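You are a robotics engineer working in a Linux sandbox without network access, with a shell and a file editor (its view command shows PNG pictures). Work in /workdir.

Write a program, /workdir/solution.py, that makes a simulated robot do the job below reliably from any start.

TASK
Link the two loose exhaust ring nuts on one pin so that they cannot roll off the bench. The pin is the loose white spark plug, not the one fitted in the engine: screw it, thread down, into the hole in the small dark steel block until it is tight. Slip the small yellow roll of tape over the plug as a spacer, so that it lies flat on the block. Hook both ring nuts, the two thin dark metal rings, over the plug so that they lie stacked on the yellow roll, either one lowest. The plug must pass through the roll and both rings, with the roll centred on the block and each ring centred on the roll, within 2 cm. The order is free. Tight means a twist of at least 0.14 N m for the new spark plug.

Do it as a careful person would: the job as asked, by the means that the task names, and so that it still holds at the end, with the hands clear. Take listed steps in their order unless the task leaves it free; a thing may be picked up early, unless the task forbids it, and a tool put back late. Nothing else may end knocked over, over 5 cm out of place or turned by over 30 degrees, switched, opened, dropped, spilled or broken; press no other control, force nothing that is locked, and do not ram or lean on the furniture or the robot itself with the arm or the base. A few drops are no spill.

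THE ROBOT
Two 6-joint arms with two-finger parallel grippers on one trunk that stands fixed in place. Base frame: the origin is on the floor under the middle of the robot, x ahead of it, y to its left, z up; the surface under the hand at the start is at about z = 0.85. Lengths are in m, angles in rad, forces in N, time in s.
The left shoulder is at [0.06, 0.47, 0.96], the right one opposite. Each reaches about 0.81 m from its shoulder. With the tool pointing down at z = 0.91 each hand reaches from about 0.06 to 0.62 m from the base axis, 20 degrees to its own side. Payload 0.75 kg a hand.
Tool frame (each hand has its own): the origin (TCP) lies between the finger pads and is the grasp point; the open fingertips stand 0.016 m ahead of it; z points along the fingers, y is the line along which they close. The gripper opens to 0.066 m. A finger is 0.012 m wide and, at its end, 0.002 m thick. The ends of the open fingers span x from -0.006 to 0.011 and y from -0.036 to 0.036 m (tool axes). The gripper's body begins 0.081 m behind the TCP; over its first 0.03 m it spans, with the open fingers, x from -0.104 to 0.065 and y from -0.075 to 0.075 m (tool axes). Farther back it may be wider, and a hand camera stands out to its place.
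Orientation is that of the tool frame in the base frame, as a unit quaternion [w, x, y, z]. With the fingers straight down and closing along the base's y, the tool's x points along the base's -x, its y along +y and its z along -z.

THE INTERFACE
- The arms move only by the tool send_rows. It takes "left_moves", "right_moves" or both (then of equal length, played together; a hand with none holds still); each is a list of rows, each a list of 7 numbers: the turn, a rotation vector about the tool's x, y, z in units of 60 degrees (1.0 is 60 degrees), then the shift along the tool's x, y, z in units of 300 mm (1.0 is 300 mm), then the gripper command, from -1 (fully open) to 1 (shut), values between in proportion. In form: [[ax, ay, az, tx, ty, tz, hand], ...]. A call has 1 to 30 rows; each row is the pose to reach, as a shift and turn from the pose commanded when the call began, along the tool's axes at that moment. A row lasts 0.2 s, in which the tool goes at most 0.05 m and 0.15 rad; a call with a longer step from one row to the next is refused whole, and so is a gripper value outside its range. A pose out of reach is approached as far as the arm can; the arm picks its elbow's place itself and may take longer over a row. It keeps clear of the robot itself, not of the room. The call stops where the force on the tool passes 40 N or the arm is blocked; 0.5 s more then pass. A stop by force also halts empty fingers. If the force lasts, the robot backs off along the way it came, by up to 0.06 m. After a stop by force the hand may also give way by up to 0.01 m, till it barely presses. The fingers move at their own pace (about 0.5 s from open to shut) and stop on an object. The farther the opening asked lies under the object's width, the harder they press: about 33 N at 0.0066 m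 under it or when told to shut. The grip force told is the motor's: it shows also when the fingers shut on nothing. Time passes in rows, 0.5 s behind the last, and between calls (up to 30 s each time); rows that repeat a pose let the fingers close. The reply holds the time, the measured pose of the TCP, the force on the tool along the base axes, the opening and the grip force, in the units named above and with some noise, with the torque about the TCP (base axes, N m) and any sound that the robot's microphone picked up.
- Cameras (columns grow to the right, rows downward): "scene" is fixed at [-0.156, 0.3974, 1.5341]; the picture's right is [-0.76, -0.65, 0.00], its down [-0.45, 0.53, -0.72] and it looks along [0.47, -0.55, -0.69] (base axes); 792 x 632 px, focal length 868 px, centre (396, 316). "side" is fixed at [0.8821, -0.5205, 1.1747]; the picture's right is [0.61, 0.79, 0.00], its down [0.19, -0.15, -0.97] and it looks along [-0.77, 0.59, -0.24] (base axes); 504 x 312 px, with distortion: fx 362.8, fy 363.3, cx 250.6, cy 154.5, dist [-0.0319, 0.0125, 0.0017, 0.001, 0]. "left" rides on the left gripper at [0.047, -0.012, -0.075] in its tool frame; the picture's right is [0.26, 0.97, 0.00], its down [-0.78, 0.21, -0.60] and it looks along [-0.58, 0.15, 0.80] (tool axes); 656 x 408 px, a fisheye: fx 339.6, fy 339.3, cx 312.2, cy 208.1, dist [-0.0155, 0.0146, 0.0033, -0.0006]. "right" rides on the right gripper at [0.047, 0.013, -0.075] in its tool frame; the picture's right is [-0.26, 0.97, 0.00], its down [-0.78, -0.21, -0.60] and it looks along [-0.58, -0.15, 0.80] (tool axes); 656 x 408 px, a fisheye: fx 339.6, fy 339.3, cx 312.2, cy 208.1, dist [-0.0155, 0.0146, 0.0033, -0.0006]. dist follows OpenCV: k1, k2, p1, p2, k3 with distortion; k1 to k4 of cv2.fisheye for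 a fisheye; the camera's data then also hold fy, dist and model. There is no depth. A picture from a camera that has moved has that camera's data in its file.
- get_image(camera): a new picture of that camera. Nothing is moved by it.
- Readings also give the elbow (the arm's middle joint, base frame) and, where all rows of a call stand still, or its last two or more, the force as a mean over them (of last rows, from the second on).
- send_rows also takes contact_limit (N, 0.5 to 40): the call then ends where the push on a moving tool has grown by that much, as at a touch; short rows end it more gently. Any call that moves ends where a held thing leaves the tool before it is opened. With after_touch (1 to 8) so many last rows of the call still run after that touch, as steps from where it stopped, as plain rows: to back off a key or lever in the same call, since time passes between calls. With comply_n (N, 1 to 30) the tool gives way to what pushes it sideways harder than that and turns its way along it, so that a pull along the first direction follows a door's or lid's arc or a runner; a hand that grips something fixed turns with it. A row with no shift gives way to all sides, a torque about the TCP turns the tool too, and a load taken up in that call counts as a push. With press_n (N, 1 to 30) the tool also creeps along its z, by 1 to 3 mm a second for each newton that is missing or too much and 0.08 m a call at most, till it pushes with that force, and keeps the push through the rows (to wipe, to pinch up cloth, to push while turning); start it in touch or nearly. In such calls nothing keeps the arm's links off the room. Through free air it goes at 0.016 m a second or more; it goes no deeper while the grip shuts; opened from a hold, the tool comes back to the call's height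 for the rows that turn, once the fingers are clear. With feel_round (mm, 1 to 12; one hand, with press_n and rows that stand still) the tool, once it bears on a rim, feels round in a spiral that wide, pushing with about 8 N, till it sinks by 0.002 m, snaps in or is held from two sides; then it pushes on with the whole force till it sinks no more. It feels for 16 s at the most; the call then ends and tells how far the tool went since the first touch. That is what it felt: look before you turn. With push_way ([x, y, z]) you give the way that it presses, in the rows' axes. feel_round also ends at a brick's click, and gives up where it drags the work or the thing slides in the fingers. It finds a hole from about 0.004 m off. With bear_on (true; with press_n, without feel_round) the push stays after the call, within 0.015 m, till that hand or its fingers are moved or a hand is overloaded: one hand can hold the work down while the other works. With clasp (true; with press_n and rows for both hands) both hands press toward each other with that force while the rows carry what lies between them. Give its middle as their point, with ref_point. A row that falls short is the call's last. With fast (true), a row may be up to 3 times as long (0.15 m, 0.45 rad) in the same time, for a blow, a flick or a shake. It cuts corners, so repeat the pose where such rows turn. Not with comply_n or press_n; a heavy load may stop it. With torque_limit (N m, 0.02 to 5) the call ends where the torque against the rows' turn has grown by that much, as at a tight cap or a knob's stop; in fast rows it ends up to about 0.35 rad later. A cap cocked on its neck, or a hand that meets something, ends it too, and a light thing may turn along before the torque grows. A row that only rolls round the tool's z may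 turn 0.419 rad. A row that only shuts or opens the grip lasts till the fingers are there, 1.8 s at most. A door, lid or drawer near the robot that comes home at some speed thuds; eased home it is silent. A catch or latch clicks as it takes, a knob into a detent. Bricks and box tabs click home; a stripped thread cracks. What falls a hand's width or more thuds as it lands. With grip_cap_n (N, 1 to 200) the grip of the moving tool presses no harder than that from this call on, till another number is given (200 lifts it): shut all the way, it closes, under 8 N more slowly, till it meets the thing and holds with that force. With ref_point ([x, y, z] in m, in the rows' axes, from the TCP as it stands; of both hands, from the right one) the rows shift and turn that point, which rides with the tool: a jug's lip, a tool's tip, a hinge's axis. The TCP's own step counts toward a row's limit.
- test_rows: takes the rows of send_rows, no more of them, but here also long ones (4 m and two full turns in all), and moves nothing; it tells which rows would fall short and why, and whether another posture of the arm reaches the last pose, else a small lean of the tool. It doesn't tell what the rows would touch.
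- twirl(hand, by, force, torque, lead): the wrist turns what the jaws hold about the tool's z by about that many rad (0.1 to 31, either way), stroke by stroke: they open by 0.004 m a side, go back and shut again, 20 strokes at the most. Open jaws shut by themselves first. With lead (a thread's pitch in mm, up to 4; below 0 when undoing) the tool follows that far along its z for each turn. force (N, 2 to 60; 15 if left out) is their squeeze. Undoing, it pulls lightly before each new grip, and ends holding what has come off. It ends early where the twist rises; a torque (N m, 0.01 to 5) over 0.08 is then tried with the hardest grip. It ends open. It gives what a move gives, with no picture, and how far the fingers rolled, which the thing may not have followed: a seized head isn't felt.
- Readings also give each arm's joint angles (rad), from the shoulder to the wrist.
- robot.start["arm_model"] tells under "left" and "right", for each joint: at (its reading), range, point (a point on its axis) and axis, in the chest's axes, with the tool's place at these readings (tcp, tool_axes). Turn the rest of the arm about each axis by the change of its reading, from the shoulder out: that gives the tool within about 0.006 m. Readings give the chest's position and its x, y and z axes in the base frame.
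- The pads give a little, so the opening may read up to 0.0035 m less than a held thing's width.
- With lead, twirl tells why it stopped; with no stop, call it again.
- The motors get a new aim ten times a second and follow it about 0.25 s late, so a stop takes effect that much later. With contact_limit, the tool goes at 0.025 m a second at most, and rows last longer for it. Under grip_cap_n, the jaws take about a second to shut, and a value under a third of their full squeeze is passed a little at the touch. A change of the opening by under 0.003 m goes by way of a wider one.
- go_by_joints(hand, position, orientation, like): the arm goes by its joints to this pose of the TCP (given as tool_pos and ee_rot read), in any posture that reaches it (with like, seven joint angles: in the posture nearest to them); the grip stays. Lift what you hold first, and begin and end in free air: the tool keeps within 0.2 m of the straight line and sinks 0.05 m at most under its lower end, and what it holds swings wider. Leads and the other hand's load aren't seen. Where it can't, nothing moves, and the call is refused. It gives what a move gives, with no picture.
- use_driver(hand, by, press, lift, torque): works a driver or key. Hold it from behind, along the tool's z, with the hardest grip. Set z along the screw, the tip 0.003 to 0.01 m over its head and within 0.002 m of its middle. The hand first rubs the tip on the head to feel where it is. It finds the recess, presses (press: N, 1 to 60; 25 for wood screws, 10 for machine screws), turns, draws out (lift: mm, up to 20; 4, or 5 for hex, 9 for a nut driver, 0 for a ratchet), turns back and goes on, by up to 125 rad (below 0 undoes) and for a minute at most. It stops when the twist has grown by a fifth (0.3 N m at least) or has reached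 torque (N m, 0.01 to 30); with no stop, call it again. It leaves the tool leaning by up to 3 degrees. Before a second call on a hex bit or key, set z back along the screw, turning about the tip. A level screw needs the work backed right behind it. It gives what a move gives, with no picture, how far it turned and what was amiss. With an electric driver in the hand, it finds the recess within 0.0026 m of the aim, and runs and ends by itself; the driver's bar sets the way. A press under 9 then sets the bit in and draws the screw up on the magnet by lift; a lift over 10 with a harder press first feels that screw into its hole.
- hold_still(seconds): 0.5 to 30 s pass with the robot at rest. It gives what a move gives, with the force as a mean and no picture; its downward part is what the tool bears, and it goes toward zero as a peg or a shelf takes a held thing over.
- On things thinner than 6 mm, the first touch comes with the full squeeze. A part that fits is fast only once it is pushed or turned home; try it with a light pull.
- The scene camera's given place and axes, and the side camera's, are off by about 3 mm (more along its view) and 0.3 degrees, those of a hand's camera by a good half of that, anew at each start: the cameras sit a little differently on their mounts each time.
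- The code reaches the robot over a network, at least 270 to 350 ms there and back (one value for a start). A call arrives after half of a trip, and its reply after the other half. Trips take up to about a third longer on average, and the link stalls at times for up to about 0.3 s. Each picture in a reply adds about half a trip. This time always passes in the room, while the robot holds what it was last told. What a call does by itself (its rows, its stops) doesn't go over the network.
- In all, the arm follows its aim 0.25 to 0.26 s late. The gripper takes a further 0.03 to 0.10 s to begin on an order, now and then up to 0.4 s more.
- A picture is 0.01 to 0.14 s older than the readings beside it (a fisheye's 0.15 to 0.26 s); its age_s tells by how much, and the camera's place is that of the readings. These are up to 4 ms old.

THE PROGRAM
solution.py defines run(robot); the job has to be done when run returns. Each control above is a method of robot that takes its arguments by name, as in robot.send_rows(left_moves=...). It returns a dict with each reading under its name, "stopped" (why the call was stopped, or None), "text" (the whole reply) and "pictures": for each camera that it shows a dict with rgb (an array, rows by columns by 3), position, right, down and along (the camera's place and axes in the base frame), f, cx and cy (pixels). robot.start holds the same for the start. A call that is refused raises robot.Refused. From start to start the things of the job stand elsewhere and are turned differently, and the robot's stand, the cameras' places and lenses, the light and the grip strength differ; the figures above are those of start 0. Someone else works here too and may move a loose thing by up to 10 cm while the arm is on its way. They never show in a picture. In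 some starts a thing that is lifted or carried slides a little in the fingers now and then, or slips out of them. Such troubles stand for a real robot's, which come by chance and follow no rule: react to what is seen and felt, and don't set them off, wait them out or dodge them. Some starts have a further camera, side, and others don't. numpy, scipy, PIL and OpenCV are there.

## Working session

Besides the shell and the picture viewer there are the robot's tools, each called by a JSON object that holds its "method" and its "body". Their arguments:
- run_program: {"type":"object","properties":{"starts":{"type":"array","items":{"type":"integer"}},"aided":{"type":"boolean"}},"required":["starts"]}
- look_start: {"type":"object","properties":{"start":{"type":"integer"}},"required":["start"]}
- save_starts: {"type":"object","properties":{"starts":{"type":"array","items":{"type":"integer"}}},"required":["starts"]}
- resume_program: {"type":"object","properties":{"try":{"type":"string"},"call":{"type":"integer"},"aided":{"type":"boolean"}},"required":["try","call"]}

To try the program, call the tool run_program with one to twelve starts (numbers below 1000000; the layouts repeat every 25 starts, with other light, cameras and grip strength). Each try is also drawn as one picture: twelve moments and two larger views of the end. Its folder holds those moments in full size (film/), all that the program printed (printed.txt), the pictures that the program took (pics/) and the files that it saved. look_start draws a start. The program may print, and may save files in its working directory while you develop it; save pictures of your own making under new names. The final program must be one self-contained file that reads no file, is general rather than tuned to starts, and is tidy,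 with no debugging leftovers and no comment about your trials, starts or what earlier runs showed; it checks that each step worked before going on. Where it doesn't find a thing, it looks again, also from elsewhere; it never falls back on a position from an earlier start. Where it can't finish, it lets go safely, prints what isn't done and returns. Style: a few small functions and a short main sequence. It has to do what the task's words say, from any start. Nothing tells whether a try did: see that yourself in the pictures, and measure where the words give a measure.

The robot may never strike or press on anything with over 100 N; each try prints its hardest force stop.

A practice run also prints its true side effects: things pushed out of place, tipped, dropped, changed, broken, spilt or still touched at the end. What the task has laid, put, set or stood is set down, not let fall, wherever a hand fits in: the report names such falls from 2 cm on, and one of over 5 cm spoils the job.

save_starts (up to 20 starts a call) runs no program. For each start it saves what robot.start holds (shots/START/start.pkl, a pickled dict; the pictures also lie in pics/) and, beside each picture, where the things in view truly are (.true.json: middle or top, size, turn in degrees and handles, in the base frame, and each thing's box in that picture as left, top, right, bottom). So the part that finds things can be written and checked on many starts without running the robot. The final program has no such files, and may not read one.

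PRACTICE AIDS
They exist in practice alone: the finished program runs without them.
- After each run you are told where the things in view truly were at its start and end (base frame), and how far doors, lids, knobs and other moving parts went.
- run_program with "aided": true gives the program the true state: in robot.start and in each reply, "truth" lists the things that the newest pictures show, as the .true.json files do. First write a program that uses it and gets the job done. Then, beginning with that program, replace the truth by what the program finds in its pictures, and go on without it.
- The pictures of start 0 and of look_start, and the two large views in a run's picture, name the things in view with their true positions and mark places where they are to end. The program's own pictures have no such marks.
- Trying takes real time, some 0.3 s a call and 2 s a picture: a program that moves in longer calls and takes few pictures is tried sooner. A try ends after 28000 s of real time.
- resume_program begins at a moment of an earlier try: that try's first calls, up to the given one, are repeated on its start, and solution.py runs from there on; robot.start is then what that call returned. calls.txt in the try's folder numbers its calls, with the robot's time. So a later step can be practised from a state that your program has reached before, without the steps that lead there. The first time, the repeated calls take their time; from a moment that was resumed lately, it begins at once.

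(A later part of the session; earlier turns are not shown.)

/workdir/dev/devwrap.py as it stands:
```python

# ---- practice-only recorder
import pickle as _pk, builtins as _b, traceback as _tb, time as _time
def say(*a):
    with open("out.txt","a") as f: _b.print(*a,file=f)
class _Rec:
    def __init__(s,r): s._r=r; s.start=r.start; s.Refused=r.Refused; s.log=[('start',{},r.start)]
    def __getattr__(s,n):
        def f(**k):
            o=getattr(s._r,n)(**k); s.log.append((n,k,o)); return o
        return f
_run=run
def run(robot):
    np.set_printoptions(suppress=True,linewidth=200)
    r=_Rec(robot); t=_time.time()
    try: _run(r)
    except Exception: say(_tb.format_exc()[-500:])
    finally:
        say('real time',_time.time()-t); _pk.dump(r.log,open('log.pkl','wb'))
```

```bash
cd /workdir/dev && cat mk.sh && cat p1_core.py
```

```text
cd /workdir/dev; cat p1_core.py p2_see.py p3_map.py p4_plan.py p5_do.py dbg.py $1 devwrap.py > ../solution.py; python3 -m py_compile ../solution.py && echo built
import cv2
import numpy as np
from scipy import ndimage
from scipy.optimize import least_squares
from scipy.spatial.transform import Rotation

BENCH = 0.85
PAPER = BENCH + 0.0005
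UP = np.array([0.0, 0.0, 1.0])
CELL, TILE = 0.006, 0.06
ROOM = [np.arange(low, high, CELL) for low, high in ((0.21, 0.78), (-0.5, 0.5), (0.835, 1.17))]
JAW = 0.066
JOINTS = [0, 1, 3, 4, 5, 6]
FRICTION = np.array([2.0, 13.0, 6.0, 2.0, 3.0, 3.0]) * 1e-3
STIFFNESS = np.array([250.0, 250.0, 250.0, 40.0, 40.0, 15.0])
FINGER = np.array([[7, 0, 17], [-5, 0, 17], [7, 3, 17], [8, 45, -22], [-18, 8, -50], [22, 12, -50], [22, 45, -50],
                   [-25, 14, -75], [-25, 60, -75], [10, 14, -75]]) * 1e-3
BODY = [((-0.04, 0, 0.04), np.linspace(-0.075, 0.075, 5), (-0.081, -0.11)), ((-0.104, -0.07, 0.065), (-0.05, 0, 0.05), (-0.081, -0.15)),
        ((-0.04, 0.04), (-0.04, 0.04), (-0.19, -0.23))]
LEANS, HEADINGS = np.array([0, 10, 20, 30, 38, 45]), np.arange(-130, 131, 10)
BOWS = np.array([[0, 0, 0], [0, 0, 0.03], [-0.03, 0, 0.05], [-0.06, 0, 0.02], [-0.06, 0, 0.08], [-0.1, 0, 0.12]])
TOO_RISKY = 40
PITCH, SEAT, PRESS, TIGHT = 0.00125, BENCH + 0.0075, 20, 0.28
PARK = {"left": np.array([0.16, 0.36, 1.16]), "right": np.array([0.2, -0.4, 1.12])}
SURVEY = {"left": [(0.24, 0.27, 1.12, 0, 0), (0.28, 0.21, 1.11, 0, 0), (0.24, 0.15, 1.10, 0, 0), (0.28, 0.09, 1.08, 0, 0),
                   (0.24, 0.03, 1.07, 0, 0), (0.30, 0.04, 1.03, -45, 25), (0.29, 0.10, 1.05, -100, 0),
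                   (0.29, 0.10, 1.06, -40, -10), (0.26, 0.10, 1.07, 45, 0), (0.26, 0.12, 1.03, 0, 30)],
          "right": [(0.24, -0.34, 1.10, 0, 0), (0.29, -0.29, 1.10, 0, 0), (0.24, -0.23, 1.10, 0, 0), (0.29, -0.17, 1.09, 0, 0),
                    (0.24, -0.11, 1.09, 0, 0), (0.27, -0.05, 1.07, 0, 0), (0.31, -0.12, 1.03, 45, 25), (0.31, -0.22, 1.03, 100, 0),
                    (0.31, -0.22, 1.03, 40, -15), (0.31, -0.22, 1.03, -55, 0), (0.28, -0.24, 1.02, 0, 30)]}
ERROR_SIZE = np.repeat([0.05, 0.008, 0.004, 0.003, 0.002], [6, 3, 3, 3, 3])


class Setback(Exception):
    """A step did not go as planned and has to be begun anew."""


# ---------------------------------------------------------------- geometry

def turn(vector):
    return Rotation.from_rotvec(vector).as_matrix()


def turn_vector(matrix):
    return Rotation.from_matrix(matrix).as_rotvec()


def unit(v):
    return v / np.linalg.norm(v, axis=-1, keepdims=True)


def apply(matrix, v):
    return (matrix @ v[..., None])[..., 0]


def attitude(heading, lean):
    """Tool axes for fingers that point down, leaning toward the heading (degrees)."""
    return Rotation.from_euler("ZY", np.stack(np.broadcast_arrays(heading, 180 - lean), -1), degrees=True).as_matrix()


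# ---------------------------------------------------------------- arm

class Arm:
    """One arm, moved by where it truly is: its readings corrected by self.error."""

    def __init__(self, robot, side):
        self.robot, self.side = robot, side
        model = robot.start["arm_model"][side]
        chest = np.array(robot.start["chest position"])
        self.at, self.range, axes, points = (np.array(model[k])[JOINTS] for k in ("at", "range", "axis", "point"))
        self.axes, self.points, self.tcp = unit(axes), points + chest, model["tcp"] + chest
        self.tool = turn(turn_vector(np.transpose(model["tool_axes"])))
        self.shoulder = self.points[1]
        self.error = np.zeros(len(ERROR_SIZE))
        self.read(robot.start)
        self.command, self.bias, self.opening, self.rows, self.held = self.q.copy(), np.zeros(6), JAW, [], None
        axes, place = camera_frame(robot.start["pictures"][side])
        self.mount = self.tool.T @ axes, self.tool.T @ (place - self.tcp)

    def chain(self, q, error):
        """Tool axes, TCP and Jacobian at joint readings q (one set or many)."""
        R = turn(error[9:12])
        t = self.shoulder - R @ self.shoulder + error[6:9]
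        axes, points = [], []
        for k in range(6):
            axes.append(R @ self.axes[k])
            points.append(R @ self.points[k] + t)
            R = R @ turn(np.multiply.outer(q[..., k] + error[k] - self.at[k], self.axes[k]))
            t = points[k] - R @ self.points[k]
        p = R @ self.tcp + t
        columns = [np.concatenate(np.broadcast_arrays(a, np.cross(a, p - c)), -1) for a, c in zip(axes, points)]
        return R @ self.tool, p, np.stack(columns, -1)

    def pose(self, q=None):
        return self.chain(self.q if q is None else q, self.error)[:2]

    def nominal(self, q):
        return self.chain(q, 0 * self.error)[:2]

    def solve(self, R, p, q, error=None):
        """Joint readings near q that bring the tool to R, p (one pose or many)."""
        q = np.zeros(np.shape(p)[:-1] + (6,)) + q
        for _ in range(40):
            R1, p1, J = self.chain(q, self.error if error is None else error)
            miss = np.concatenate([turn_vector(R @ R1.swapaxes(-1, -2)), p - p1], -1)
            if abs(miss).max() < 1e-5:
                break
            Jt = J.swapaxes(-1, -2)
            step = np.linalg.solve(Jt @ J + 1e-5 * np.eye(6), Jt @ miss[..., None])[..., 0]
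            q = q + step / np.maximum(1, abs(step).max(-1, keepdims=True) / 0.4)
        return q

    def read(self, reply):
        self.reply, self.gap = reply, reply[self.side + "_finger_gap"]
        q = np.array(reply[self.side + "_joint angles"])[JOINTS]
        _, p, J = self.chain(q, 0 * self.error)
        J = J[3:]
        self.q = q + J.T @ np.linalg.solve(J @ J.T + 0.02 * np.eye(3), reply[self.side + "_tool_pos"] - p)

    def plan(self, path, opening=None, press=0):
        """Add rows through joint positions. Commands lead each joint by its friction, and by a push downward."""
        if not self.rows:
            self.aim, self.way = self.q, np.zeros(6)
        self.opening = self.opening if opening is None else opening
        for target in path:
            going = abs(target - self.aim) > 1e-3
            self.way = np.where(going, np.sign(target - self.aim), self.way)
            self.aim = np.where(going, target, self.aim)
            push = -press * self.chain(target, self.error)[2][5] / STIFFNESS
            ends = np.array([self.rows[-1][0] if self.rows else self.command, target + self.bias + self.way * FRICTION + push])
            R, p = self.nominal(ends)
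            longest_turn = 0.4 if np.allclose(ends[0, :5], ends[1, :5], atol=1e-6) else 0.135
            steps = max(np.linalg.norm(p[1] - p[0]) / 0.04, np.linalg.norm(turn_vector(R[0].T @ R[1])) / longest_turn)
            self.rows += [(command, self.opening) for command in np.linspace(*ends, int(steps) + 2)[1:]]

    def go(self, free=True):
        """Send the planned rows. Moves in free air show how far the joints sag."""
        rows, self.rows = self.rows, []
        for k in range(0, len(rows), 30):
            commands, openings = map(np.array, zip(*rows[k:k + 30]))
            R0, p0 = self.nominal(self.command)
            R, p = self.nominal(commands)
            moves = np.c_[turn_vector(R0.T @ R) / np.radians(60), (p - p0) @ R0 / 0.3, 1 - 2 * openings / JAW]
            self.read(self.robot.send_rows(**{self.side + "_moves": moves.tolist()}))
            self.command = self.q.copy() if self.reply["stopped"] else commands[-1]
            if self.reply["stopped"]:
                raise Setback(self.reply["stopped"])
        if free:
            offset = self.command - self.q
            held = np.clip(self.bias, offset - FRICTION, offset + FRICTION)
            self.bias = np.where(self.way != 0, offset - self.way * FRICTION, held)

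    def line(self, R, p, step=0.02):
        """Joint positions along the straight way to R, p from the end of the planned rows, with a rest at its end."""
        q = self.aim if self.rows else self.q
        R0, p0 = self.pose(q)
        w = turn_vector(R @ R0.T)
        share = np.linspace(0, 1, int(max(np.linalg.norm(p - p0) / step, np.linalg.norm(w) / 0.1)) + 2)[1:, None]
        path = self.solve(turn(w * share) @ R0, p0 + (p - p0) * share, q)
        return [*path, path[-1]]

    def move(self, R, p, step=0.02):
        self.plan(self.line(R, p, step))
        self.go()

    def settle(self, R, p, within=0.001, step=0.02):
        """Move to R, p and correct what friction leaves."""
        for _ in range(6):
            self.move(R, p, step)
            R1, p1 = self.pose()
            miss = max(np.linalg.norm(p1 - p), np.linalg.norm(turn_vector(R1 @ R.T)) / 12)
            if miss < within:
                break
        if miss > within + 0.003:
            raise Setback("the hand is held up")

    def grip(self, opening):
        self.plan([self.q])
        self.plan([self.q], opening)
        self.go(free=False)

    def look(self):
        return Shot(self, self.robot.get_image(camera=self.side)["pictures"][self.side])

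    def camera(self, q, error):
        R, p, _ = self.chain(q, error)
        return R @ turn(error[12:15]) @ self.mount[0], p + R @ (self.mount[1] + error[15:18])


# ---------------------------------------------------------------- pictures

def camera_frame(picture):
    axes = np.column_stack([picture["right"], picture["down"], picture["along"]])
    return turn(turn_vector(axes)), np.array(picture["position"], float)


class Shot:
    """A picture from a hand's fisheye camera, with the place it was taken from."""

    def __init__(self, arm, picture):
        self.arm, self.rgb = arm, picture["rgb"]
        self.focal = np.float32([picture["f"], picture["fy"]])
        self.centre = np.float32([picture["cx"], picture["cy"]])
        self.dist = np.float32([*picture["dist"][::-1], 1])
        axes, place = camera_frame(picture)
        R = axes @ arm.mount[0].T
        self.q = arm.solve(R, place - R @ arm.mount[1], arm.q, 0 * arm.error)
        self.place()
        self.tone = np.log(cv2.GaussianBlur(self.rgb.astype(np.float32), (0, 0), 0.7) + 12)
        R, p = arm.pose(self.q)
        for side in (1, -1):
            edges = np.linspace(FINGER[:, None], FINGER, 5).reshape(-1, 3) + [0, arm.gap / 2, 0]
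            outline = cv2.convexHull(self.pixels(p + edges * [1, side, 1] @ R.T).astype(np.int32))
            cv2.fillPoly(self.tone, [outline], (np.nan,) * 3)
        self.grey = self.tone.mean(-1)

    def place(self):
        self.R, self.p = self.arm.camera(self.q, self.arm.error)

    def pixels(self, points):
        x, y, z = (self.R.T @ (points - self.p).reshape(-1, 3).T).astype(np.float32)
        r = np.sqrt(x * x + y * y) + 1e-9
        angle = np.arctan2(r, z)
        scale = angle * np.polyval(self.dist, angle * angle) / r
        return np.stack([v * scale * f + c for v, f, c in zip((x, y), self.focal, self.centre)], -1).reshape(*points.shape[:-1], 2)

    def sample(self, image, points):
        return pick(image, self.pixels(points))


def pick(image, uv):
    """The image's values at the pixels uv; nan outside of it."""
    values = cv2.remap(image, uv.reshape(-1, *uv.shape[-2:]), None, cv2.INTER_LINEAR, borderValue=(np.nan,) * 4)
    return values.reshape(uv.shape[:-1] + image.shape[2:])


def bench_grid(low, high, step, z):
    x, y = np.meshgrid(np.arange(low[0], high[0], step), np.arange(low[1], high[1], step))
    return np.stack([x, y, np.full_like(x, z)], -1)


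# ---------------------------------------------------------------- calibration

def bench_marks(shot):
    """Spots of print on the white pages: their places, their rays in the camera, their looks."""
    step, low = 0.0008, shot.p[:2] - 0.3
    flat = shot.sample(shot.tone, bench_grid(low, low + 0.6, step, PAPER))
    flat = np.clip(np.nan_to_num(np.exp(flat.min(-1)) - 12), 0, 255).astype(np.uint8)
    white = cv2.dilate(flat, np.ones((9, 9))) > 0.7 * np.percentile(flat, 99)
    white = cv2.morphologyEx(white.astype(np.uint8), cv2.MORPH_OPEN, np.ones((41, 41)))
    keys, looks = cv2.SIFT_create(1500, contrastThreshold=0.01).detectAndCompute(flat, white)
    places = np.array([[*(low + step * np.array(k.pt)), PAPER] for k in keys]).reshape(-1, 3)
    return places, unit((places - shot.p) @ shot.R), looks


def common_marks(a, b):
    """The rays, in each of two pictures, of the marks that both show flat on the bench."""
    pairs = cv2.BFMatcher().knnMatch(a[2], b[2], k=2) if min(len(a[0]), len(b[0])) > 1 else []
    i, j = np.array([(m.queryIdx, m.trainIdx) for m, n in pairs if m.distance < 0.8 * n.distance], int).reshape(-1, 2).T
    near = np.linalg.norm(a[0][i] - b[0][j], axis=1) < 0.08
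    i, j = i[near], j[near]
    flat = cv2.findHomography(a[0][i, :2], b[0][j, :2], cv2.RANSAC, 0.001)[1] if len(i) > 15 else None
    keep = np.flatnonzero(flat) if flat is not None and flat.sum() > 15 else np.zeros(0, int)
    keep = keep[::len(keep) // 50 + 1]
    return a[1][i[keep]], b[1][j[keep]]


def calibrate(arms, shots):
    """Fit the arms' errors so that all pictures agree on the bench; tells the misfit in pixels."""
    marks = [bench_marks(s) for s in shots]
    links = [(i, j, *common_marks(marks[i], marks[j])) for i in range(len(shots)) for j in range(i)]
    first, second = (np.concatenate([np.full(len(link[2]), link[k]) for link in links]) for k in (0, 1))
    ray1, ray2 = (np.concatenate([link[k] for link in links]) for k in (2, 3))
    joints = np.array([s.q for s in shots])

    def misfit(x):
        R, p = np.zeros((len(shots), 3, 3)), np.zeros((len(shots), 3))
        for arm, error in zip(arms, x.reshape(len(arms), -1) * ERROR_SIZE):
            own = np.array([s.arm is arm for s in shots])
            R[own], p[own] = arm.camera(joints[own], error)
        ray = apply(R[first], ray1)
        mark = p[first] + ray * ((PAPER - p[first, 2]) / ray[:, 2])[:, None]
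        return (unit(mark - p[second]) - apply(R[second], ray2)) * shots[0].focal[0]

    x = np.concatenate([arm.error / ERROR_SIZE for arm in arms])
    for scale in (20, 3, 1, 0.6, 0.6):
        weight = 1 / np.sqrt(1 + (misfit(x) ** 2).sum(1, keepdims=True) / scale ** 2)
        x = least_squares(lambda x: np.r_[(misfit(x) * weight).ravel(), x], x, max_nfev=3).x
    for arm, error in zip(arms, x.reshape(len(arms), -1) * ERROR_SIZE):
        arm.error = error
    for shot in shots:
        shot.place()
    return np.median(np.linalg.norm(misfit(x), axis=1)), len(first)
```

```bash
cd /workdir/dev && cat p2_see.py && cat p3_map.py
```

```text
# ---------------------------------------------------------------- finding things

def arcs(radius, height, pieces, start=0, end=360):
    """Stretches of a circle round a thing's axis (mm), counted from the side that faces the camera."""
    angle = np.radians(start + (end - start) * (np.arange(pieces * 4) + 0.5) / (pieces * 4)).reshape(-1, 4)
    return np.stack(np.broadcast_arrays(radius * np.cos(angle), radius * np.sin(angle), height), -1)


def edges(corners, pieces):
    along = (np.arange(pieces * 4) + 0.5)[:, None] / (pieces * 4)
    lines = [a + along * (b - a) for a, b in zip(np.array(corners), np.array(corners[1:]))]
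    return np.reshape(lines, (-1, 4, 3))


def flanks(radius, low, high, pieces=1):
    """The two sides of a cylinder as the camera sees them."""
    return np.vstack([edges([(0, side * radius, low), (0, side * radius, high)], pieces) for side in (1, -1)])


class Shape:
    """How a thing looks, about the middle of its foot: its outline, its plain faces and its dark parts."""

    def __init__(self, outline, plain=(), dark=(), round=True):
        self.points = np.vstack([*outline, *plain, *dark]) * 1e-3
        kinds = np.repeat([0, 1, 2], [sum(map(len, part)) for part in (outline, plain, dark)])
        self.outline, self.plain, self.dark, self.round = kinds == 0, kinds == 1, kinds == 2, round


PLUG = Shape([flanks(7, 1, 12), flanks(11, 21, 29), arcs(6.3, 33.4, 2, -80, 80), flanks(6.2, 35, 45), flanks(5.5, 49, 59),
              arcs(5.6, 61.7, 4), arcs(2.3, 63.7, 1, -70, 70), flanks(2.9, 69, 71), arcs(2.3, 73, 3)],
             [arcs(6.2, 39, 2, -50, 50), arcs(5.5, 51, 2, -50, 50), edges([(6, 0, 36), (5.5, 0, 58)], 2)],
             [arcs(7.7, 31, 2, -80, 80), arcs(1, 73, 1)])
HOLE = Shape([arcs(7.1, 22, 8)], [arcs(14, 22, 4), arcs(22, 22, 6)], [arcs(3.5, 22, 2)])
BLOCK = Shape([edges([(40, 30, 22), (-40, 30, 22), (-40, -30, 22), (40, -30, 22), (40, 30, 22)], 4)], round=False)
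TAPE = Shape([arcs(30.8, 19, 6, 90, 270), arcs(20.2, 19, 8), arcs(17.5, 19, 8), arcs(30.8, 0, 4, -80, 80)], [arcs(25.5, 19, 6)])
RING = Shape([arcs(21.5, 8, 6, 90, 270), arcs(18, 8, 6, -90, 90), arcs(21.5, 0, 6, -90, 90), arcs(18, 0, 5, 110, 250)])


def match(shape, shots, R, p, reach):
    """How well (up to 1) the pictures show the shape at each of the poses R, p, give or take reach pixels."""
    total, seen, count = np.zeros(len(p)), np.zeros(len(p)), shape.outline.sum()
    for shot in shots:
        shown = np.flatnonzero((abs(shot.pixels(p) - shot.centre) < shot.centre + 40).all(1) & (np.linalg.norm(p - shot.p, axis=1) < 0.45))
        if len(shown) == 0:
            continue
        axes, places = np.broadcast_to(R, p.shape + (3,))[shown], p[shown]
        if shape.round:
            across = unit(np.cross(axes[..., 2], shot.p - places))
            axes = np.stack([np.cross(across, axes[..., 2]), across, axes[..., 2]], -1)
        uv = shot.pixels(shape.points.reshape(-1, 3) @ axes.swapaxes(1, 2) + places[:, None])
        uv = np.ascontiguousarray(uv.reshape(len(shown), -1, 4, 2).transpose(2, 1, 0, 3))
        along = np.gradient(uv.view(np.complex64), axis=0) + np.float32(1e-6)
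        normal = (along * (1j * reach / abs(along))).view(np.float32)
        steps = pick(shot.tone, uv + normal) - pick(shot.tone, uv - normal)
        step, noise = (v @ np.ones(3, np.float32) for v in (steps.mean(0) ** 2, steps.var(0)))
        edge = step / (step + 0.04 + 3 * noise)
        total[shown] += np.nansum(edge[shape.outline], 0) - np.nansum(edge[shape.plain], 0)
        seen[shown] += np.isfinite(edge[shape.outline]).sum(0)
        if shape.dark.any():
            plain, dark = (pick(shot.grey, uv[:, part]).mean((0, 1)) for part in (shape.plain, shape.dark))
            total[shown] += 0.4 * count * np.nan_to_num((plain - dark) / 0.7).clip(-1, 1)
            seen[shown] += 0.4 * count * np.isfinite(plain - dark)
    return total / (seen + 0.3 * count)


def fit(shape, shots, R, p, shift, tilt=(0, 0, 0), axes=np.eye(3), about=0.0):
    """The best pose near R, p and its match. Shift and tilt say how far off it may be along and about the axes."""
    random, mean, spread = np.random.default_rng(0), np.zeros(6), np.r_[shift, tilt]
    for reach in (4, 3, 2.5, 2, 1.5, 1.5, 1.5):
        x = mean + spread * random.standard_normal((400, 6))
        x[0] = mean
        Rs = turn(x[:, 3:] @ axes.T) @ R
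        ps = p + x[:, :3] @ axes.T + about * (R[:, 2] - Rs[..., 2])
        scores = match(shape, shots, Rs, ps, reach)
        best = np.argsort(-scores)[:16]
        mean, spread = x[best[0]], 0.3 * spread + 0.7 * x[best].std(0)
    return Rs[best[0]], ps[best[0]], scores[best[0]]


def search(shape, shots, tiles, taken=()):
    """The likeliest pose, and its match, of a thing that stands on one of the tiles and not at a place that is taken."""
    cells, found = bench_grid((-TILE / 2,) * 2, (TILE / 2,) * 2, 0.0025, BENCH).reshape(-1, 3), []
    for middle in tiles:
        places = cells + [*middle[:2], 0]
        scores = match(shape, shots, np.eye(3), places, 3)
        for place in taken:
            scores[np.linalg.norm((places - place)[:, :2], axis=1) < 0.025] = -1
        found.append((scores.max(), places[scores.argmax()]))
    likeliest = sorted(found, key=lambda f: -f[0])[:5]
    return max((fit(shape, shots, np.eye(3), p, (0.001, 0.001, 0)) for _, p in likeliest), key=lambda f: f[2])


# ---------------------------------------------------------------- what stands on the bench

def surface_points(shot, shots):
    """Points of the surfaces in a picture: at the depths where the nearest other pictures clearly show the same."""
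    others = sorted((s for s in shots if np.linalg.norm(s.p - shot.p) > 0.03), key=lambda s: np.linalg.norm(s.p - shot.p))[:4]
    slopes = np.stack(np.meshgrid(np.arange(-0.95, 0.95, 0.008), np.arange(-0.6, 0.6, 0.008)), -1)
    angle = np.linalg.norm(slopes, axis=-1, keepdims=True)
    rays = np.dstack([slopes * np.sinc(angle / np.pi), np.cos(angle)]) @ shot.R.T
    depths = 1 / np.linspace(1 / 0.1, 1 / 0.6, 80)

    def mean(image):
        return cv2.GaussianBlur(image, (7, 7), 3)

    def patches(view, depth):
        image = view.sample(view.grey, shot.p + rays * depth)
        return image, mean(image), np.sqrt(mean(image ** 2) - mean(image) ** 2 + 5e-4)

    own, own_mean, own_spread = patches(shot, 1)
    scores = []
    for depth in depths:
        alike = [(mean(own * image) - own_mean * level) / (own_spread * spread)
                 for image, level, spread in (patches(other, depth) for other in others)]
        scores.append(np.sort(np.nan_to_num(alike), 0)[-2:].mean(0))
    best = np.argmax(scores, 0)
    rival = np.where(abs(np.arange(len(depths))[:, None, None] - best) > 3, scores, 0).max(0)
    clear = np.max(scores, 0) > np.maximum(0.7, rival + 0.15)
    return (shot.p + rays * depths[best][..., None])[clear]


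def height_map(clouds):
    """Heights over the cells of ROOM from points that several pictures agree on; hidden parts count as tall."""
    seen = [np.histogramdd(points, ROOM)[0] > 0 for points in clouds]
    agreed = np.any(seen, 0) & (sum(ndimage.binary_dilation(cells) for cells in seen) > 1)
    pieces = ndimage.label(agreed, np.ones((3, 3, 3)))[0]
    solid = agreed & (np.bincount(pieces.ravel())[pieces] > 40)
    heights = (solid * (ROOM[2][1:] - CELL / 2)).max(-1)
    away, nearest = ndimage.distance_transform_edt(heights == 0, CELL, return_indices=True)
    heights = heights[tuple(nearest)]
    return np.where(heights > BENCH + 0.04, np.minimum(heights + 2 * away, ROOM[2][-8]), heights)
```

```bash
cd /workdir/dev && cat p4_plan.py && cat p5_do.py
```

```text
# ---------------------------------------------------------------- what the robot knows

class Thing:
    """A loose thing: its looks and measures, where the fingers take it, and the pose of its foot (p is None if unknown)."""

    def __init__(self, name, shape, sure, radius, height, hold=None, width=None, opening=None):
        self.name, self.shape, self.sure, self.radius, self.height = name, shape, sure, radius, height
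        self.hold, self.width, self.opening = hold, width, opening
        self.R, self.p = np.eye(3), None


class Job:
    def __init__(self, robot):
        self.arms = [Arm(robot, "left"), Arm(robot, "right")]
        self.block = Thing("block", HOLE, 0.56, 0.046, 0.022)
        self.plug = Thing("plug", PLUG, 0.38, 0.012, 0.073, 0.020, 0.020, 0.040)
        self.tape = Thing("tape", TAPE, 0.36, 0.031, 0.019, 0.005, 0.060, JAW)
        self.rings = [Thing(name, RING, 0.44, 0.0215, 0.008, 0.0015, 0.042, 0.055) for name in ("first ring", "second ring")]
        self.things = [self.block, self.plug, self.tape, *self.rings]
        self.room, self.tiles = None, None

    def map_room(self, heights):
        """Keep how far each cell of ROOM is from what stands on the bench, leaving out the loose things."""
        cells = np.stack(np.meshgrid(*(edges[1:] - CELL / 2 for edges in ROOM[:2]), indexing="ij"), -1)
        for thing in self.things:
            if thing.p is not None:
                near = np.linalg.norm(cells - thing.p[:2], axis=-1) < thing.radius + 0.025
                heights = np.where(near & (heights < BENCH + thing.height + 0.025), BENCH, heights)
        solid = (ROOM[2][:-1] < heights[..., None]) & (heights[..., None] > BENCH + 0.022)
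        self.room = ndimage.distance_transform_edt(~solid, CELL)


# ---------------------------------------------------------------- choosing poses

def hand_points(arm, opening):
    """Points on the hand and what it holds (tool frame), and the room that each should have."""
    finger = np.linspace(FINGER[:2].mean(0), FINGER, 4)[1:].reshape(-1, 3)
    finger = np.vstack([FINGER[:3], finger]) + [0, opening / 2, 0]
    body = np.vstack([np.stack(np.meshgrid(*box), -1).reshape(-1, 3) for box in BODY])
    points = [finger, finger * [1, -1, 1]]
    if arm.held:
        angles = np.arange(8) * np.pi / 4
        rim = np.c_[np.cos(angles), np.sin(angles), 0 * angles] * arm.held.radius
        points.append(rim @ arm.held_R.T + arm.held_p)
    slim = np.vstack(points)
    return np.vstack([slim, body]), np.repeat([0.015, 0.04], [len(slim), len(body)])


def risk(job, arm, R, p, opening, work=None, near=None):
    """Joint positions for tool poses and how risky each is: stretched, twisted, or close to anything but the work."""
    q = arm.solve(R, p, arm.at if near is None else near)
    points, margins = hand_points(arm, opening)
    hand = p[:, None] + points @ R.swapaxes(1, 2)
    wrist = p - 0.2 * R[..., 2]
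    forearm = np.linspace(wrist, arm.shoulder, 12, axis=1)[:, :8]
    cells = (np.hstack([hand, forearm]) - [edges[0] for edges in ROOM]) / CELL - 0.5
    room = ndimage.map_coordinates(job.room, cells.transpose(2, 0, 1), order=1, mode="nearest") / np.r_[margins, [0.08] * 8]
    for thing in job.things:
        if thing.p is not None and thing is not arm.held and (work is None or np.linalg.norm((thing.p - work)[:2]) > 0.015):
            aside = np.linalg.norm((hand - thing.p)[..., :2], axis=-1) - thing.radius
            above = hand[..., 2] - thing.p[2] - thing.height
            room = np.hstack([room, np.hypot(aside.clip(0), above.clip(0)) / margins])
    stretch = np.linalg.norm(wrist - arm.shoulder, axis=1)
    cost = 16 * np.sqrt(((1 - room).clip(0) ** 4).sum(1)) + ((stretch - 0.55).clip(0) / 0.025) ** 2 + (q[:, 5] / 1.5) ** 2
    reached = (stretch < 0.6) & (np.linalg.norm(arm.pose(q)[1] - p, axis=1) < 0.001)
    in_range = ((q > arm.range[:, 0] + 0.1) & (q < arm.range[:, 1] - 0.1)).all(1)
    return q, np.where(reached & in_range, cost, np.inf)


def rate(job, arm, work, stations, opening):
    """Tool axes by lean and heading, and the risk of going with each through its stations round the work."""
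    facing = np.degrees(np.arctan2(*(work - arm.shoulder)[1::-1]))
    headings, leans = np.meshgrid(facing + HEADINGS, LEANS)
    R = attitude(headings.ravel(), leans.ravel())
    costs = np.max([risk(job, arm, R, p, opening, work)[1] for p in stations(R)], 0)
    return R.reshape(*leans.shape, 3, 3), costs.reshape(leans.shape) + (leans / 35) ** 2


def grip_place(R, thing, foot):
    """The TCP at which fingers with the axes R hold the thing that stands at foot."""
    lowest = 0.004 * abs(R[..., 2, 2]) + 0.006 * abs(R[..., 2, 0])
    return foot + np.multiply.outer(thing.hold + lowest, UP) - 0.012 * R[..., 2]


def taking_stations(R, thing):
    """Where the TCP looks at a thing, where it is just short of it, and where it grips."""
    grip = grip_place(R, thing, thing.p)
    ahead = unit(np.cross(R[..., 1], UP))
    return grip - 0.07 * R[..., 2], grip - 0.018 * ahead + 0.008 * UP, grip


def placing_stations(R, job, arm, thing):
    """Where the TCP looks past the held thing at the block, where it is above its place, and where it lets go."""
    side = 1 if arm.side == "left" else -1
    foot = job.block.p + level(job, thing) * UP
    if thing is job.plug:
        look, high = foot - R @ [0.022, 0.012 * side, 0.052], foot + 0.01 * UP
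    else:
        look, high = job.block.p + 0.055 * UP - R @ [0.02, 0.08 * side, 0.09], job.block.p + 0.09 * UP
    return look, grip_place(R, thing, high), grip_place(R, thing, foot)


def level(job, thing):
    """The height above the bench at which a thing comes to lie in the stack."""
    stack = [job.block, job.tape, *job.rings]
    return job.block.height if thing is job.plug else sum(below.height for below in stack[:stack.index(thing)])


def choose_grip(job, thing):
    """The least risk in taking a thing and bringing it to the block, with the arm, lean and tool axes for that."""
    choices = []
    for arm in job.arms:
        R, taking = rate(job, arm, thing.p, lambda R: taking_stations(R, thing), thing.opening)
        placing = rate(job, arm, job.block.p, lambda R: placing_stations(R, job, arm, thing), thing.opening)[1]
        choices += [(taking[k].min() + placing[k].min(), arm, k, R[k, taking[k].argmin()]) for k in range(len(LEANS))]
    choice = min(choices, key=lambda c: c[0])
    say("  grip", thing.name, choice[1].side, LEANS[choice[2]], heading_of(choice[3]), "cost %.1f" % choice[0])
    return choice


def choose_sweep(job):
    """The arm with the least risk in turning the plug, its axes where a stroke begins, and the stroke's angle."""
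    choices = []
    for arm in job.arms:
        R, costs = rate(job, arm, job.plug.p, lambda R: [grip_place(R, job.plug, job.block.p + z * UP) for z in (0.007, 0.02)], job.plug.opening)
        for span, extra in ((12, 0), (6, 2)):
            sweeps = np.lib.stride_tricks.sliding_window_view(costs, span + 1, 1).max(-1) + extra + 2 * (LEANS[:, None] > 0)
            k, first = np.unravel_index(sweeps.argmin(), sweeps.shape)
            choices.append((sweeps.min(), arm, R[k, first + span], np.radians(10 * span)))
    cost, *choice = min(choices, key=lambda c: c[0])
    say("  sweep", choice[0].side, "lean %.0f" % np.degrees(np.arccos(min(1, -choice[1][2, 2]))), heading_of(choice[1]), np.degrees(choice[2]), "cost %.1f" % cost)
    if cost > TOO_RISKY:
        raise Setback("no hand can safely turn the plug")
    return choice


def travel(job, arm, R, p, opening=None):
    """Go to R, p by the joints, bowing up and toward the robot as far as that gives more room."""
    share = np.linspace(0, 1, 13)[:, None]
    direct = arm.q + (arm.solve(R, p, arm.at) - arm.q) * share
    axes, places = arm.pose(direct)
    ways = [risk(job, arm, axes, places + np.sin(np.pi * share) * bow, arm.gap, near=direct) for bow in BOWS]
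    best = np.argmin([costs.clip(0, 100).sum() + 30 * np.linalg.norm(bow) for (_, costs), bow in zip(ways, BOWS)])
    say("  travel", arm.side, "bow", best, "risk %.1f" % ways[best][1].max())
    path = ways[best][0]
    arm.plan([*path[1:], path[-1]], opening)
    arm.go()


# ---------------------------------------------------------------- looking

def park(job, arm):
    if np.linalg.norm(arm.pose()[1] - PARK[arm.side]) > 0.04:
        if job.room is None:
            arm.move(attitude(0, 0), PARK[arm.side], 0.04)
        else:
            travel(job, arm, attitude(0, 0), PARK[arm.side])


def take_turn(job, arm):
    for other in job.arms:
        if other is not arm:
            park(job, other)


def survey(job, shift=(0, 0, 0)):
    """Pictures of the bench from many sides, by one hand after the other."""
    shots = []
    for arm in job.arms:
        take_turn(job, arm)
        for *place, heading, lean in SURVEY[arm.side]:
            if job.room is None:
                arm.move(attitude(heading, lean), np.add(place, shift), 0.035)
            else:
                travel(job, arm, attitude(heading, lean), np.add(place, shift), JAW)
            shots.append(arm.look())
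    return shots


def spot_missing(job, shots):
    """Search the pictures for the things whose place is unknown."""
    for thing in job.things:
        if thing.p is None:
            R, p, score = search(thing.shape, shots, job.tiles, [t.p for t in job.things if t.p is not None])
            say("  search", thing.name, p, "%.2f" % score)
            if score > 1.25 * thing.sure:
                thing.R, thing.p = R, p


def get_bearings(job):
    """Calibrate the arms, find the things and map what else stands on the bench."""
    shots = survey(job)
    misfit, count = calibrate(job.arms, shots)
    say("calibrated", misfit, count)
    if misfit > 1:
        raise Setback("the pictures of the bench don't agree")
    heights = height_map([surface_points(shot, shots) for shot in shots])
    stride = round(TILE / CELL)
    bare = ndimage.maximum_filter(abs(heights - BENCH - 0.008) < 0.02, stride)
    job.tiles = [(ROOM[0][i], ROOM[1][j]) for i, j in np.argwhere(bare) if i % stride == j % stride == stride // 2]
    spot_missing(job, shots)
    job.map_room(heights)


def need(job, *things):
    """Look again, also from elsewhere, for those of the things that are missing."""
    for shift in ((0, 0, 0), (0.02, -0.03, 0.01)):
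        if any(thing.p is None for thing in things):
            spot_missing(job, survey(job, shift))
    for thing in things:
        if thing.p is None:
            raise Setback(f"the {thing.name} is not to be seen")


def confirm(job, thing, shot):
    """Refine a thing's place from a close picture; tells whether it still is about where it was."""
    R, p, score = fit(thing.shape, [shot], thing.R, thing.p, (0.003, 0.003, 0))
    say("  confirm", thing.name, np.round((p - thing.p) * 1e3, 1), "%.2f" % score)
    if score > thing.sure:
        thing.p = p
        return True
    tiles = [tile for tile in job.tiles if np.linalg.norm(tile - thing.p[:2]) < 0.15]
    R, p, score = search(thing.shape, [shot], tiles, [t.p for t in job.things if t is not thing and t.p is not None])
    say("  moved to", p, "%.2f" % score)
    thing.R, thing.p = R, p if score > 1.15 * thing.sure else None
    return False


def check_hold(arm, shot):
    """See how the held thing sits in the fingers now."""
    thing, (R, p) = arm.held, arm.pose(shot.q)
    start = thing.shape, [shot], R @ arm.held_R, p + R @ arm.held_p
    still = fit(*start, (0.0007, 0.0004, 0.0003), (0.01, 0.01, 0), R, thing.hold)
    slid = fit(*start, (0.003, 0.0004, 0.003), (0.02, 0.08, 0), R, thing.hold)
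    for f in (still, slid):
        say("  hold", np.round((R.T @ (f[1] - p) - arm.held_p) * 1e3, 1), np.round(np.degrees(np.cross(arm.held_R[:, 2], R.T @ f[0][:, 2])), 1), "%.2f" % f[2], arm.gap)
    axes, foot, score = slid if slid[2] > still[2] + 0.04 else still
    arm.held_R, arm.held_p = R.T @ axes, R.T @ (foot - p)


# ---------------------------------------------------------------- carrying

def upright(arm, R, foot):
    """The tool pose, near the axes R, in which the held thing stands upright at foot."""
    R = turn(np.cross(R @ arm.held_R[:, 2], UP)) @ R
    return R, foot - R @ arm.held_p


def foot_of(arm):
    R, p = arm.pose()
    return p + R @ arm.held_p


def check_grip(arm):
    thing = arm.held
    if abs(arm.gap - thing.width) > 0.004:
        arm.held, thing.p = None, None
        raise Setback(f"the {thing.name} is not in the fingers")


def pick_up(job, thing):
    for _ in range(3):
        need(job, job.block, thing)
        cost, arm, lean, R = choose_grip(job, thing)
        if cost > TOO_RISKY:
            raise Setback(f"no hand can safely bring the {thing.name} to the block")
        take_turn(job, arm)
        travel(job, arm, R, taking_stations(R, thing)[0], thing.opening)
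        if confirm(job, thing, arm.look()):
            break
    else:
        raise Setback(f"the {thing.name} is not where it was seen")
    look, short, grip = taking_stations(R, thing)
    arm.settle(R, short, 0.002)
    arm.settle(R, grip, step=0.01)
    rep(arm, R, grip, "  at grip")
    arm.grip(0)
    axes, p = arm.pose()
    arm.held, arm.held_R, arm.held_p = thing, axes.T, axes.T @ (thing.p - p) * [1, 0, 1]
    rep(arm, R, grip, "  gripped")
    check_grip(arm)
    arm.plan(arm.line(R, grip + 0.02 * UP)[:-1])
    arm.move(R, look)
    check_grip(arm)
    return arm, lean


def let_go(arm):
    """Open the fingers and draw them back."""
    R, p = arm.pose()
    arm.grip(arm.held.opening if arm.held else max(arm.opening, 0.04))
    arm.held = None
    arm.move(R, p - 0.07 * R[:, 2])


def bring_to_block(job, arm, lean):
    """Carry the held thing to where the hand sees both it and its goal; tells the tool's axes."""
    thing = arm.held
    goal = job.block if thing is job.plug else job.plug
    for _ in range(2):
        R, costs = rate(job, arm, job.block.p, lambda R: placing_stations(R, job, arm, thing), thing.opening)
        if costs[lean].min() > TOO_RISKY:
            break
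        R = R[lean, costs[lean].argmin()]
        say("  place", heading_of(R), "cost %.1f" % costs[lean].min())
        travel(job, arm, R, placing_stations(R, job, arm, thing)[0])
        shot = arm.look()
        check_grip(arm)
        check_hold(arm, shot)
        if confirm(job, goal, shot):
            return R
        if goal.p is None:
            break
    raise Setback("the block has been moved")


def press_down(arm, R, foot, wobble=0):
    """Press the held thing lightly onto foot, circling wider and wider up to wobble; tells how low it got."""
    R, p = upright(arm, R, foot - 0.002 * UP)
    path = arm.line(R, p, 0.003)
    arm.plan(path[:-1])
    if wobble:
        angles = np.arange(1, 25) * np.pi / 4
        circles = np.c_[np.cos(angles), np.sin(angles), 0 * angles] * wobble * np.minimum(1, angles[:, None] / (4 * np.pi))
        arm.plan(arm.solve(R, p + circles, path[-1]), press=4)
    arm.plan(path[-1:] * 2, press=4)
    arm.go(free=False)
    say("  pressed", np.round((foot_of(arm) - foot) * 1e3, 2), wobble, arm.reply[arm.side + "_wrist_force"])
    return foot_of(arm)[2]


def insert_plug(job):
    """Stand the plug in the block's hole, where it sinks a little lower than on the block's face."""
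    arm, lean = pick_up(job, job.plug)
    R = bring_to_block(job, arm, lean)
    hole = job.block.p + job.block.height * UP
    beside = hole + 0.017 * unit((foot_of(arm) - hole) * [1, 1, 0])
    arm.settle(*upright(arm, R, beside + 0.004 * UP), 0.002)
    face = press_down(arm, R, beside)
    arm.move(*upright(arm, R, beside + 0.005 * UP))
    arm.settle(*upright(arm, R, hole + 0.003 * UP), 0.0007)
    say("  over hole", np.round((foot_of(arm) - hole) * 1e3, 2)); truth(arm)
    for wobble in (0, 0.003, 0.005):
        depth = face - press_down(arm, R, hole, wobble); truth(arm)
        if depth > 0.0012:
            job.plug.p = np.r_[foot_of(arm)[:2], hole[2] - 0.002]
            return let_go(arm)
    raise Setback("the plug did not find the hole")


def stack(job, thing):
    """Slip a thing over the plug and lay it on what is there."""
    arm, lean = pick_up(job, thing)
    R = bring_to_block(job, arm, lean)
    foot = np.r_[job.plug.p[:2], BENCH + level(job, thing)]
    arm.settle(*upright(arm, R, job.plug.p + (job.plug.height + 0.01) * UP), 0.002); truth(arm)
    arm.settle(*upright(arm, R, foot + 0.02 * UP), 0.0015)
    arm.settle(*upright(arm, R, foot + 0.001 * UP), 0.0012, 0.008); truth(arm)
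    thing.p = foot_of(arm)
    let_go(arm)
    R, p, score = fit(thing.shape, [arm.look()], np.eye(3), foot, (0.003, 0.003, 0.002), (0.03, 0.03, 0))
    say("  stacked", np.round((p - foot) * 1e3, 1), np.round(R[:, 2], 2), "%.2f" % score)


# ---------------------------------------------------------------- screwing

def see_plug(job, arm, R):
    """Look at the plug in the block from two heights, ending with open fingers round it; tells how many turns are left."""
    plug, block = job.plug, job.block
    travel(job, arm, R, taking_stations(R, plug)[0], plug.opening)
    shots = [arm.look()]
    _, plug.p, score = fit(plug.shape, shots, np.eye(3), plug.p, (0.003, 0.003, 0.001))
    if score < plug.sure:
        plug.p = block.p = None
        raise Setback("the plug is not in the block")
    arm.settle(R, grip_place(R, plug, plug.p), 0.0015, 0.015)
    shots.append(arm.look())
    _, plug.p, score = fit(plug.shape, shots, np.eye(3), plug.p, (0.001, 0.001, 0.002))
    block.p = np.r_[plug.p[:2], BENCH]
    say("  plug seen", plug.p, "%.2f" % score)
    return (plug.p[2] - SEAT) / PITCH


def swing(arm, job, R, angles):
    """Joint positions that turn the tool, from the axes R, clockwise about the plug."""
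    axes = turn(-np.outer(angles, UP)) @ R
    first = arm.solve(R, grip_place(R, job.plug, job.plug.p), arm.at)
    return arm.solve(axes, grip_place(axes, job.plug, job.plug.p), first)


def stroke(job, arm, R, span, pieces):
    """Take a new grip on the plug and turn it by span, pressing so that the block stays; tells if it is tight."""
    angles = np.linspace(0, span, 5 if abs(R[2, 0]) < 0.01 else round(span / 0.12))
    path = swing(arm, job, R, angles)
    if arm.opening == 0:
        arm.plan([arm.q])
        arm.plan([arm.q], 0.034)
        arm.plan(path[-2::-1])
    arm.plan(path[:1])
    arm.plan(path[:1], 0)
    arm.plan(path[:1], press=PRESS)
    for piece in np.array_split(path[1:], pieces):
        arm.plan(piece, press=PRESS)
        arm.go(free=False)
        twist = STIFFNESS[5] * (arm.command - arm.bias - arm.q)[5] / -R[2, 2]
        say("   stroke t", arm.reply["t"], "twist %.2f tau %.2f" % (twist, tau(arm)[5]), arm.gap, np.round((arm.pose()[1] - arm.pose(piece[-1])[1]) * 1e3, 1), arm.reply[arm.side + "_wrist_force"])
        if twist > TIGHT:
            return True
    job.plug.p[2] = max(SEAT, job.plug.p[2] - PITCH * span / (2 * np.pi))
    return False


def screw_plug(job):
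    arm, R, span = choose_sweep(job)
    take_turn(job, arm)
    turns = see_plug(job, arm, R)
    for k in range(round((turns + 3) * 2 * np.pi / span)):
        pieces = 1 if job.plug.p[2] > SEAT + 1.3 * PITCH else round(span / np.radians(30))
        if stroke(job, arm, R, span, pieces):
            break
        if k % 6 == 0: truth(arm)
    truth(arm)
    let_go(arm)


def run(robot):
    job = Job(robot)
    bearings(job)
    insert_plug(job)
    screw_plug(job)
    stack(job, job.tape)
    job.rings = sorted(job.rings, key=lambda ring: choose_grip(job, ring)[0])
    for ring in job.rings:
        stack(job, ring)
    for arm in job.arms:
        park(job, arm)
```

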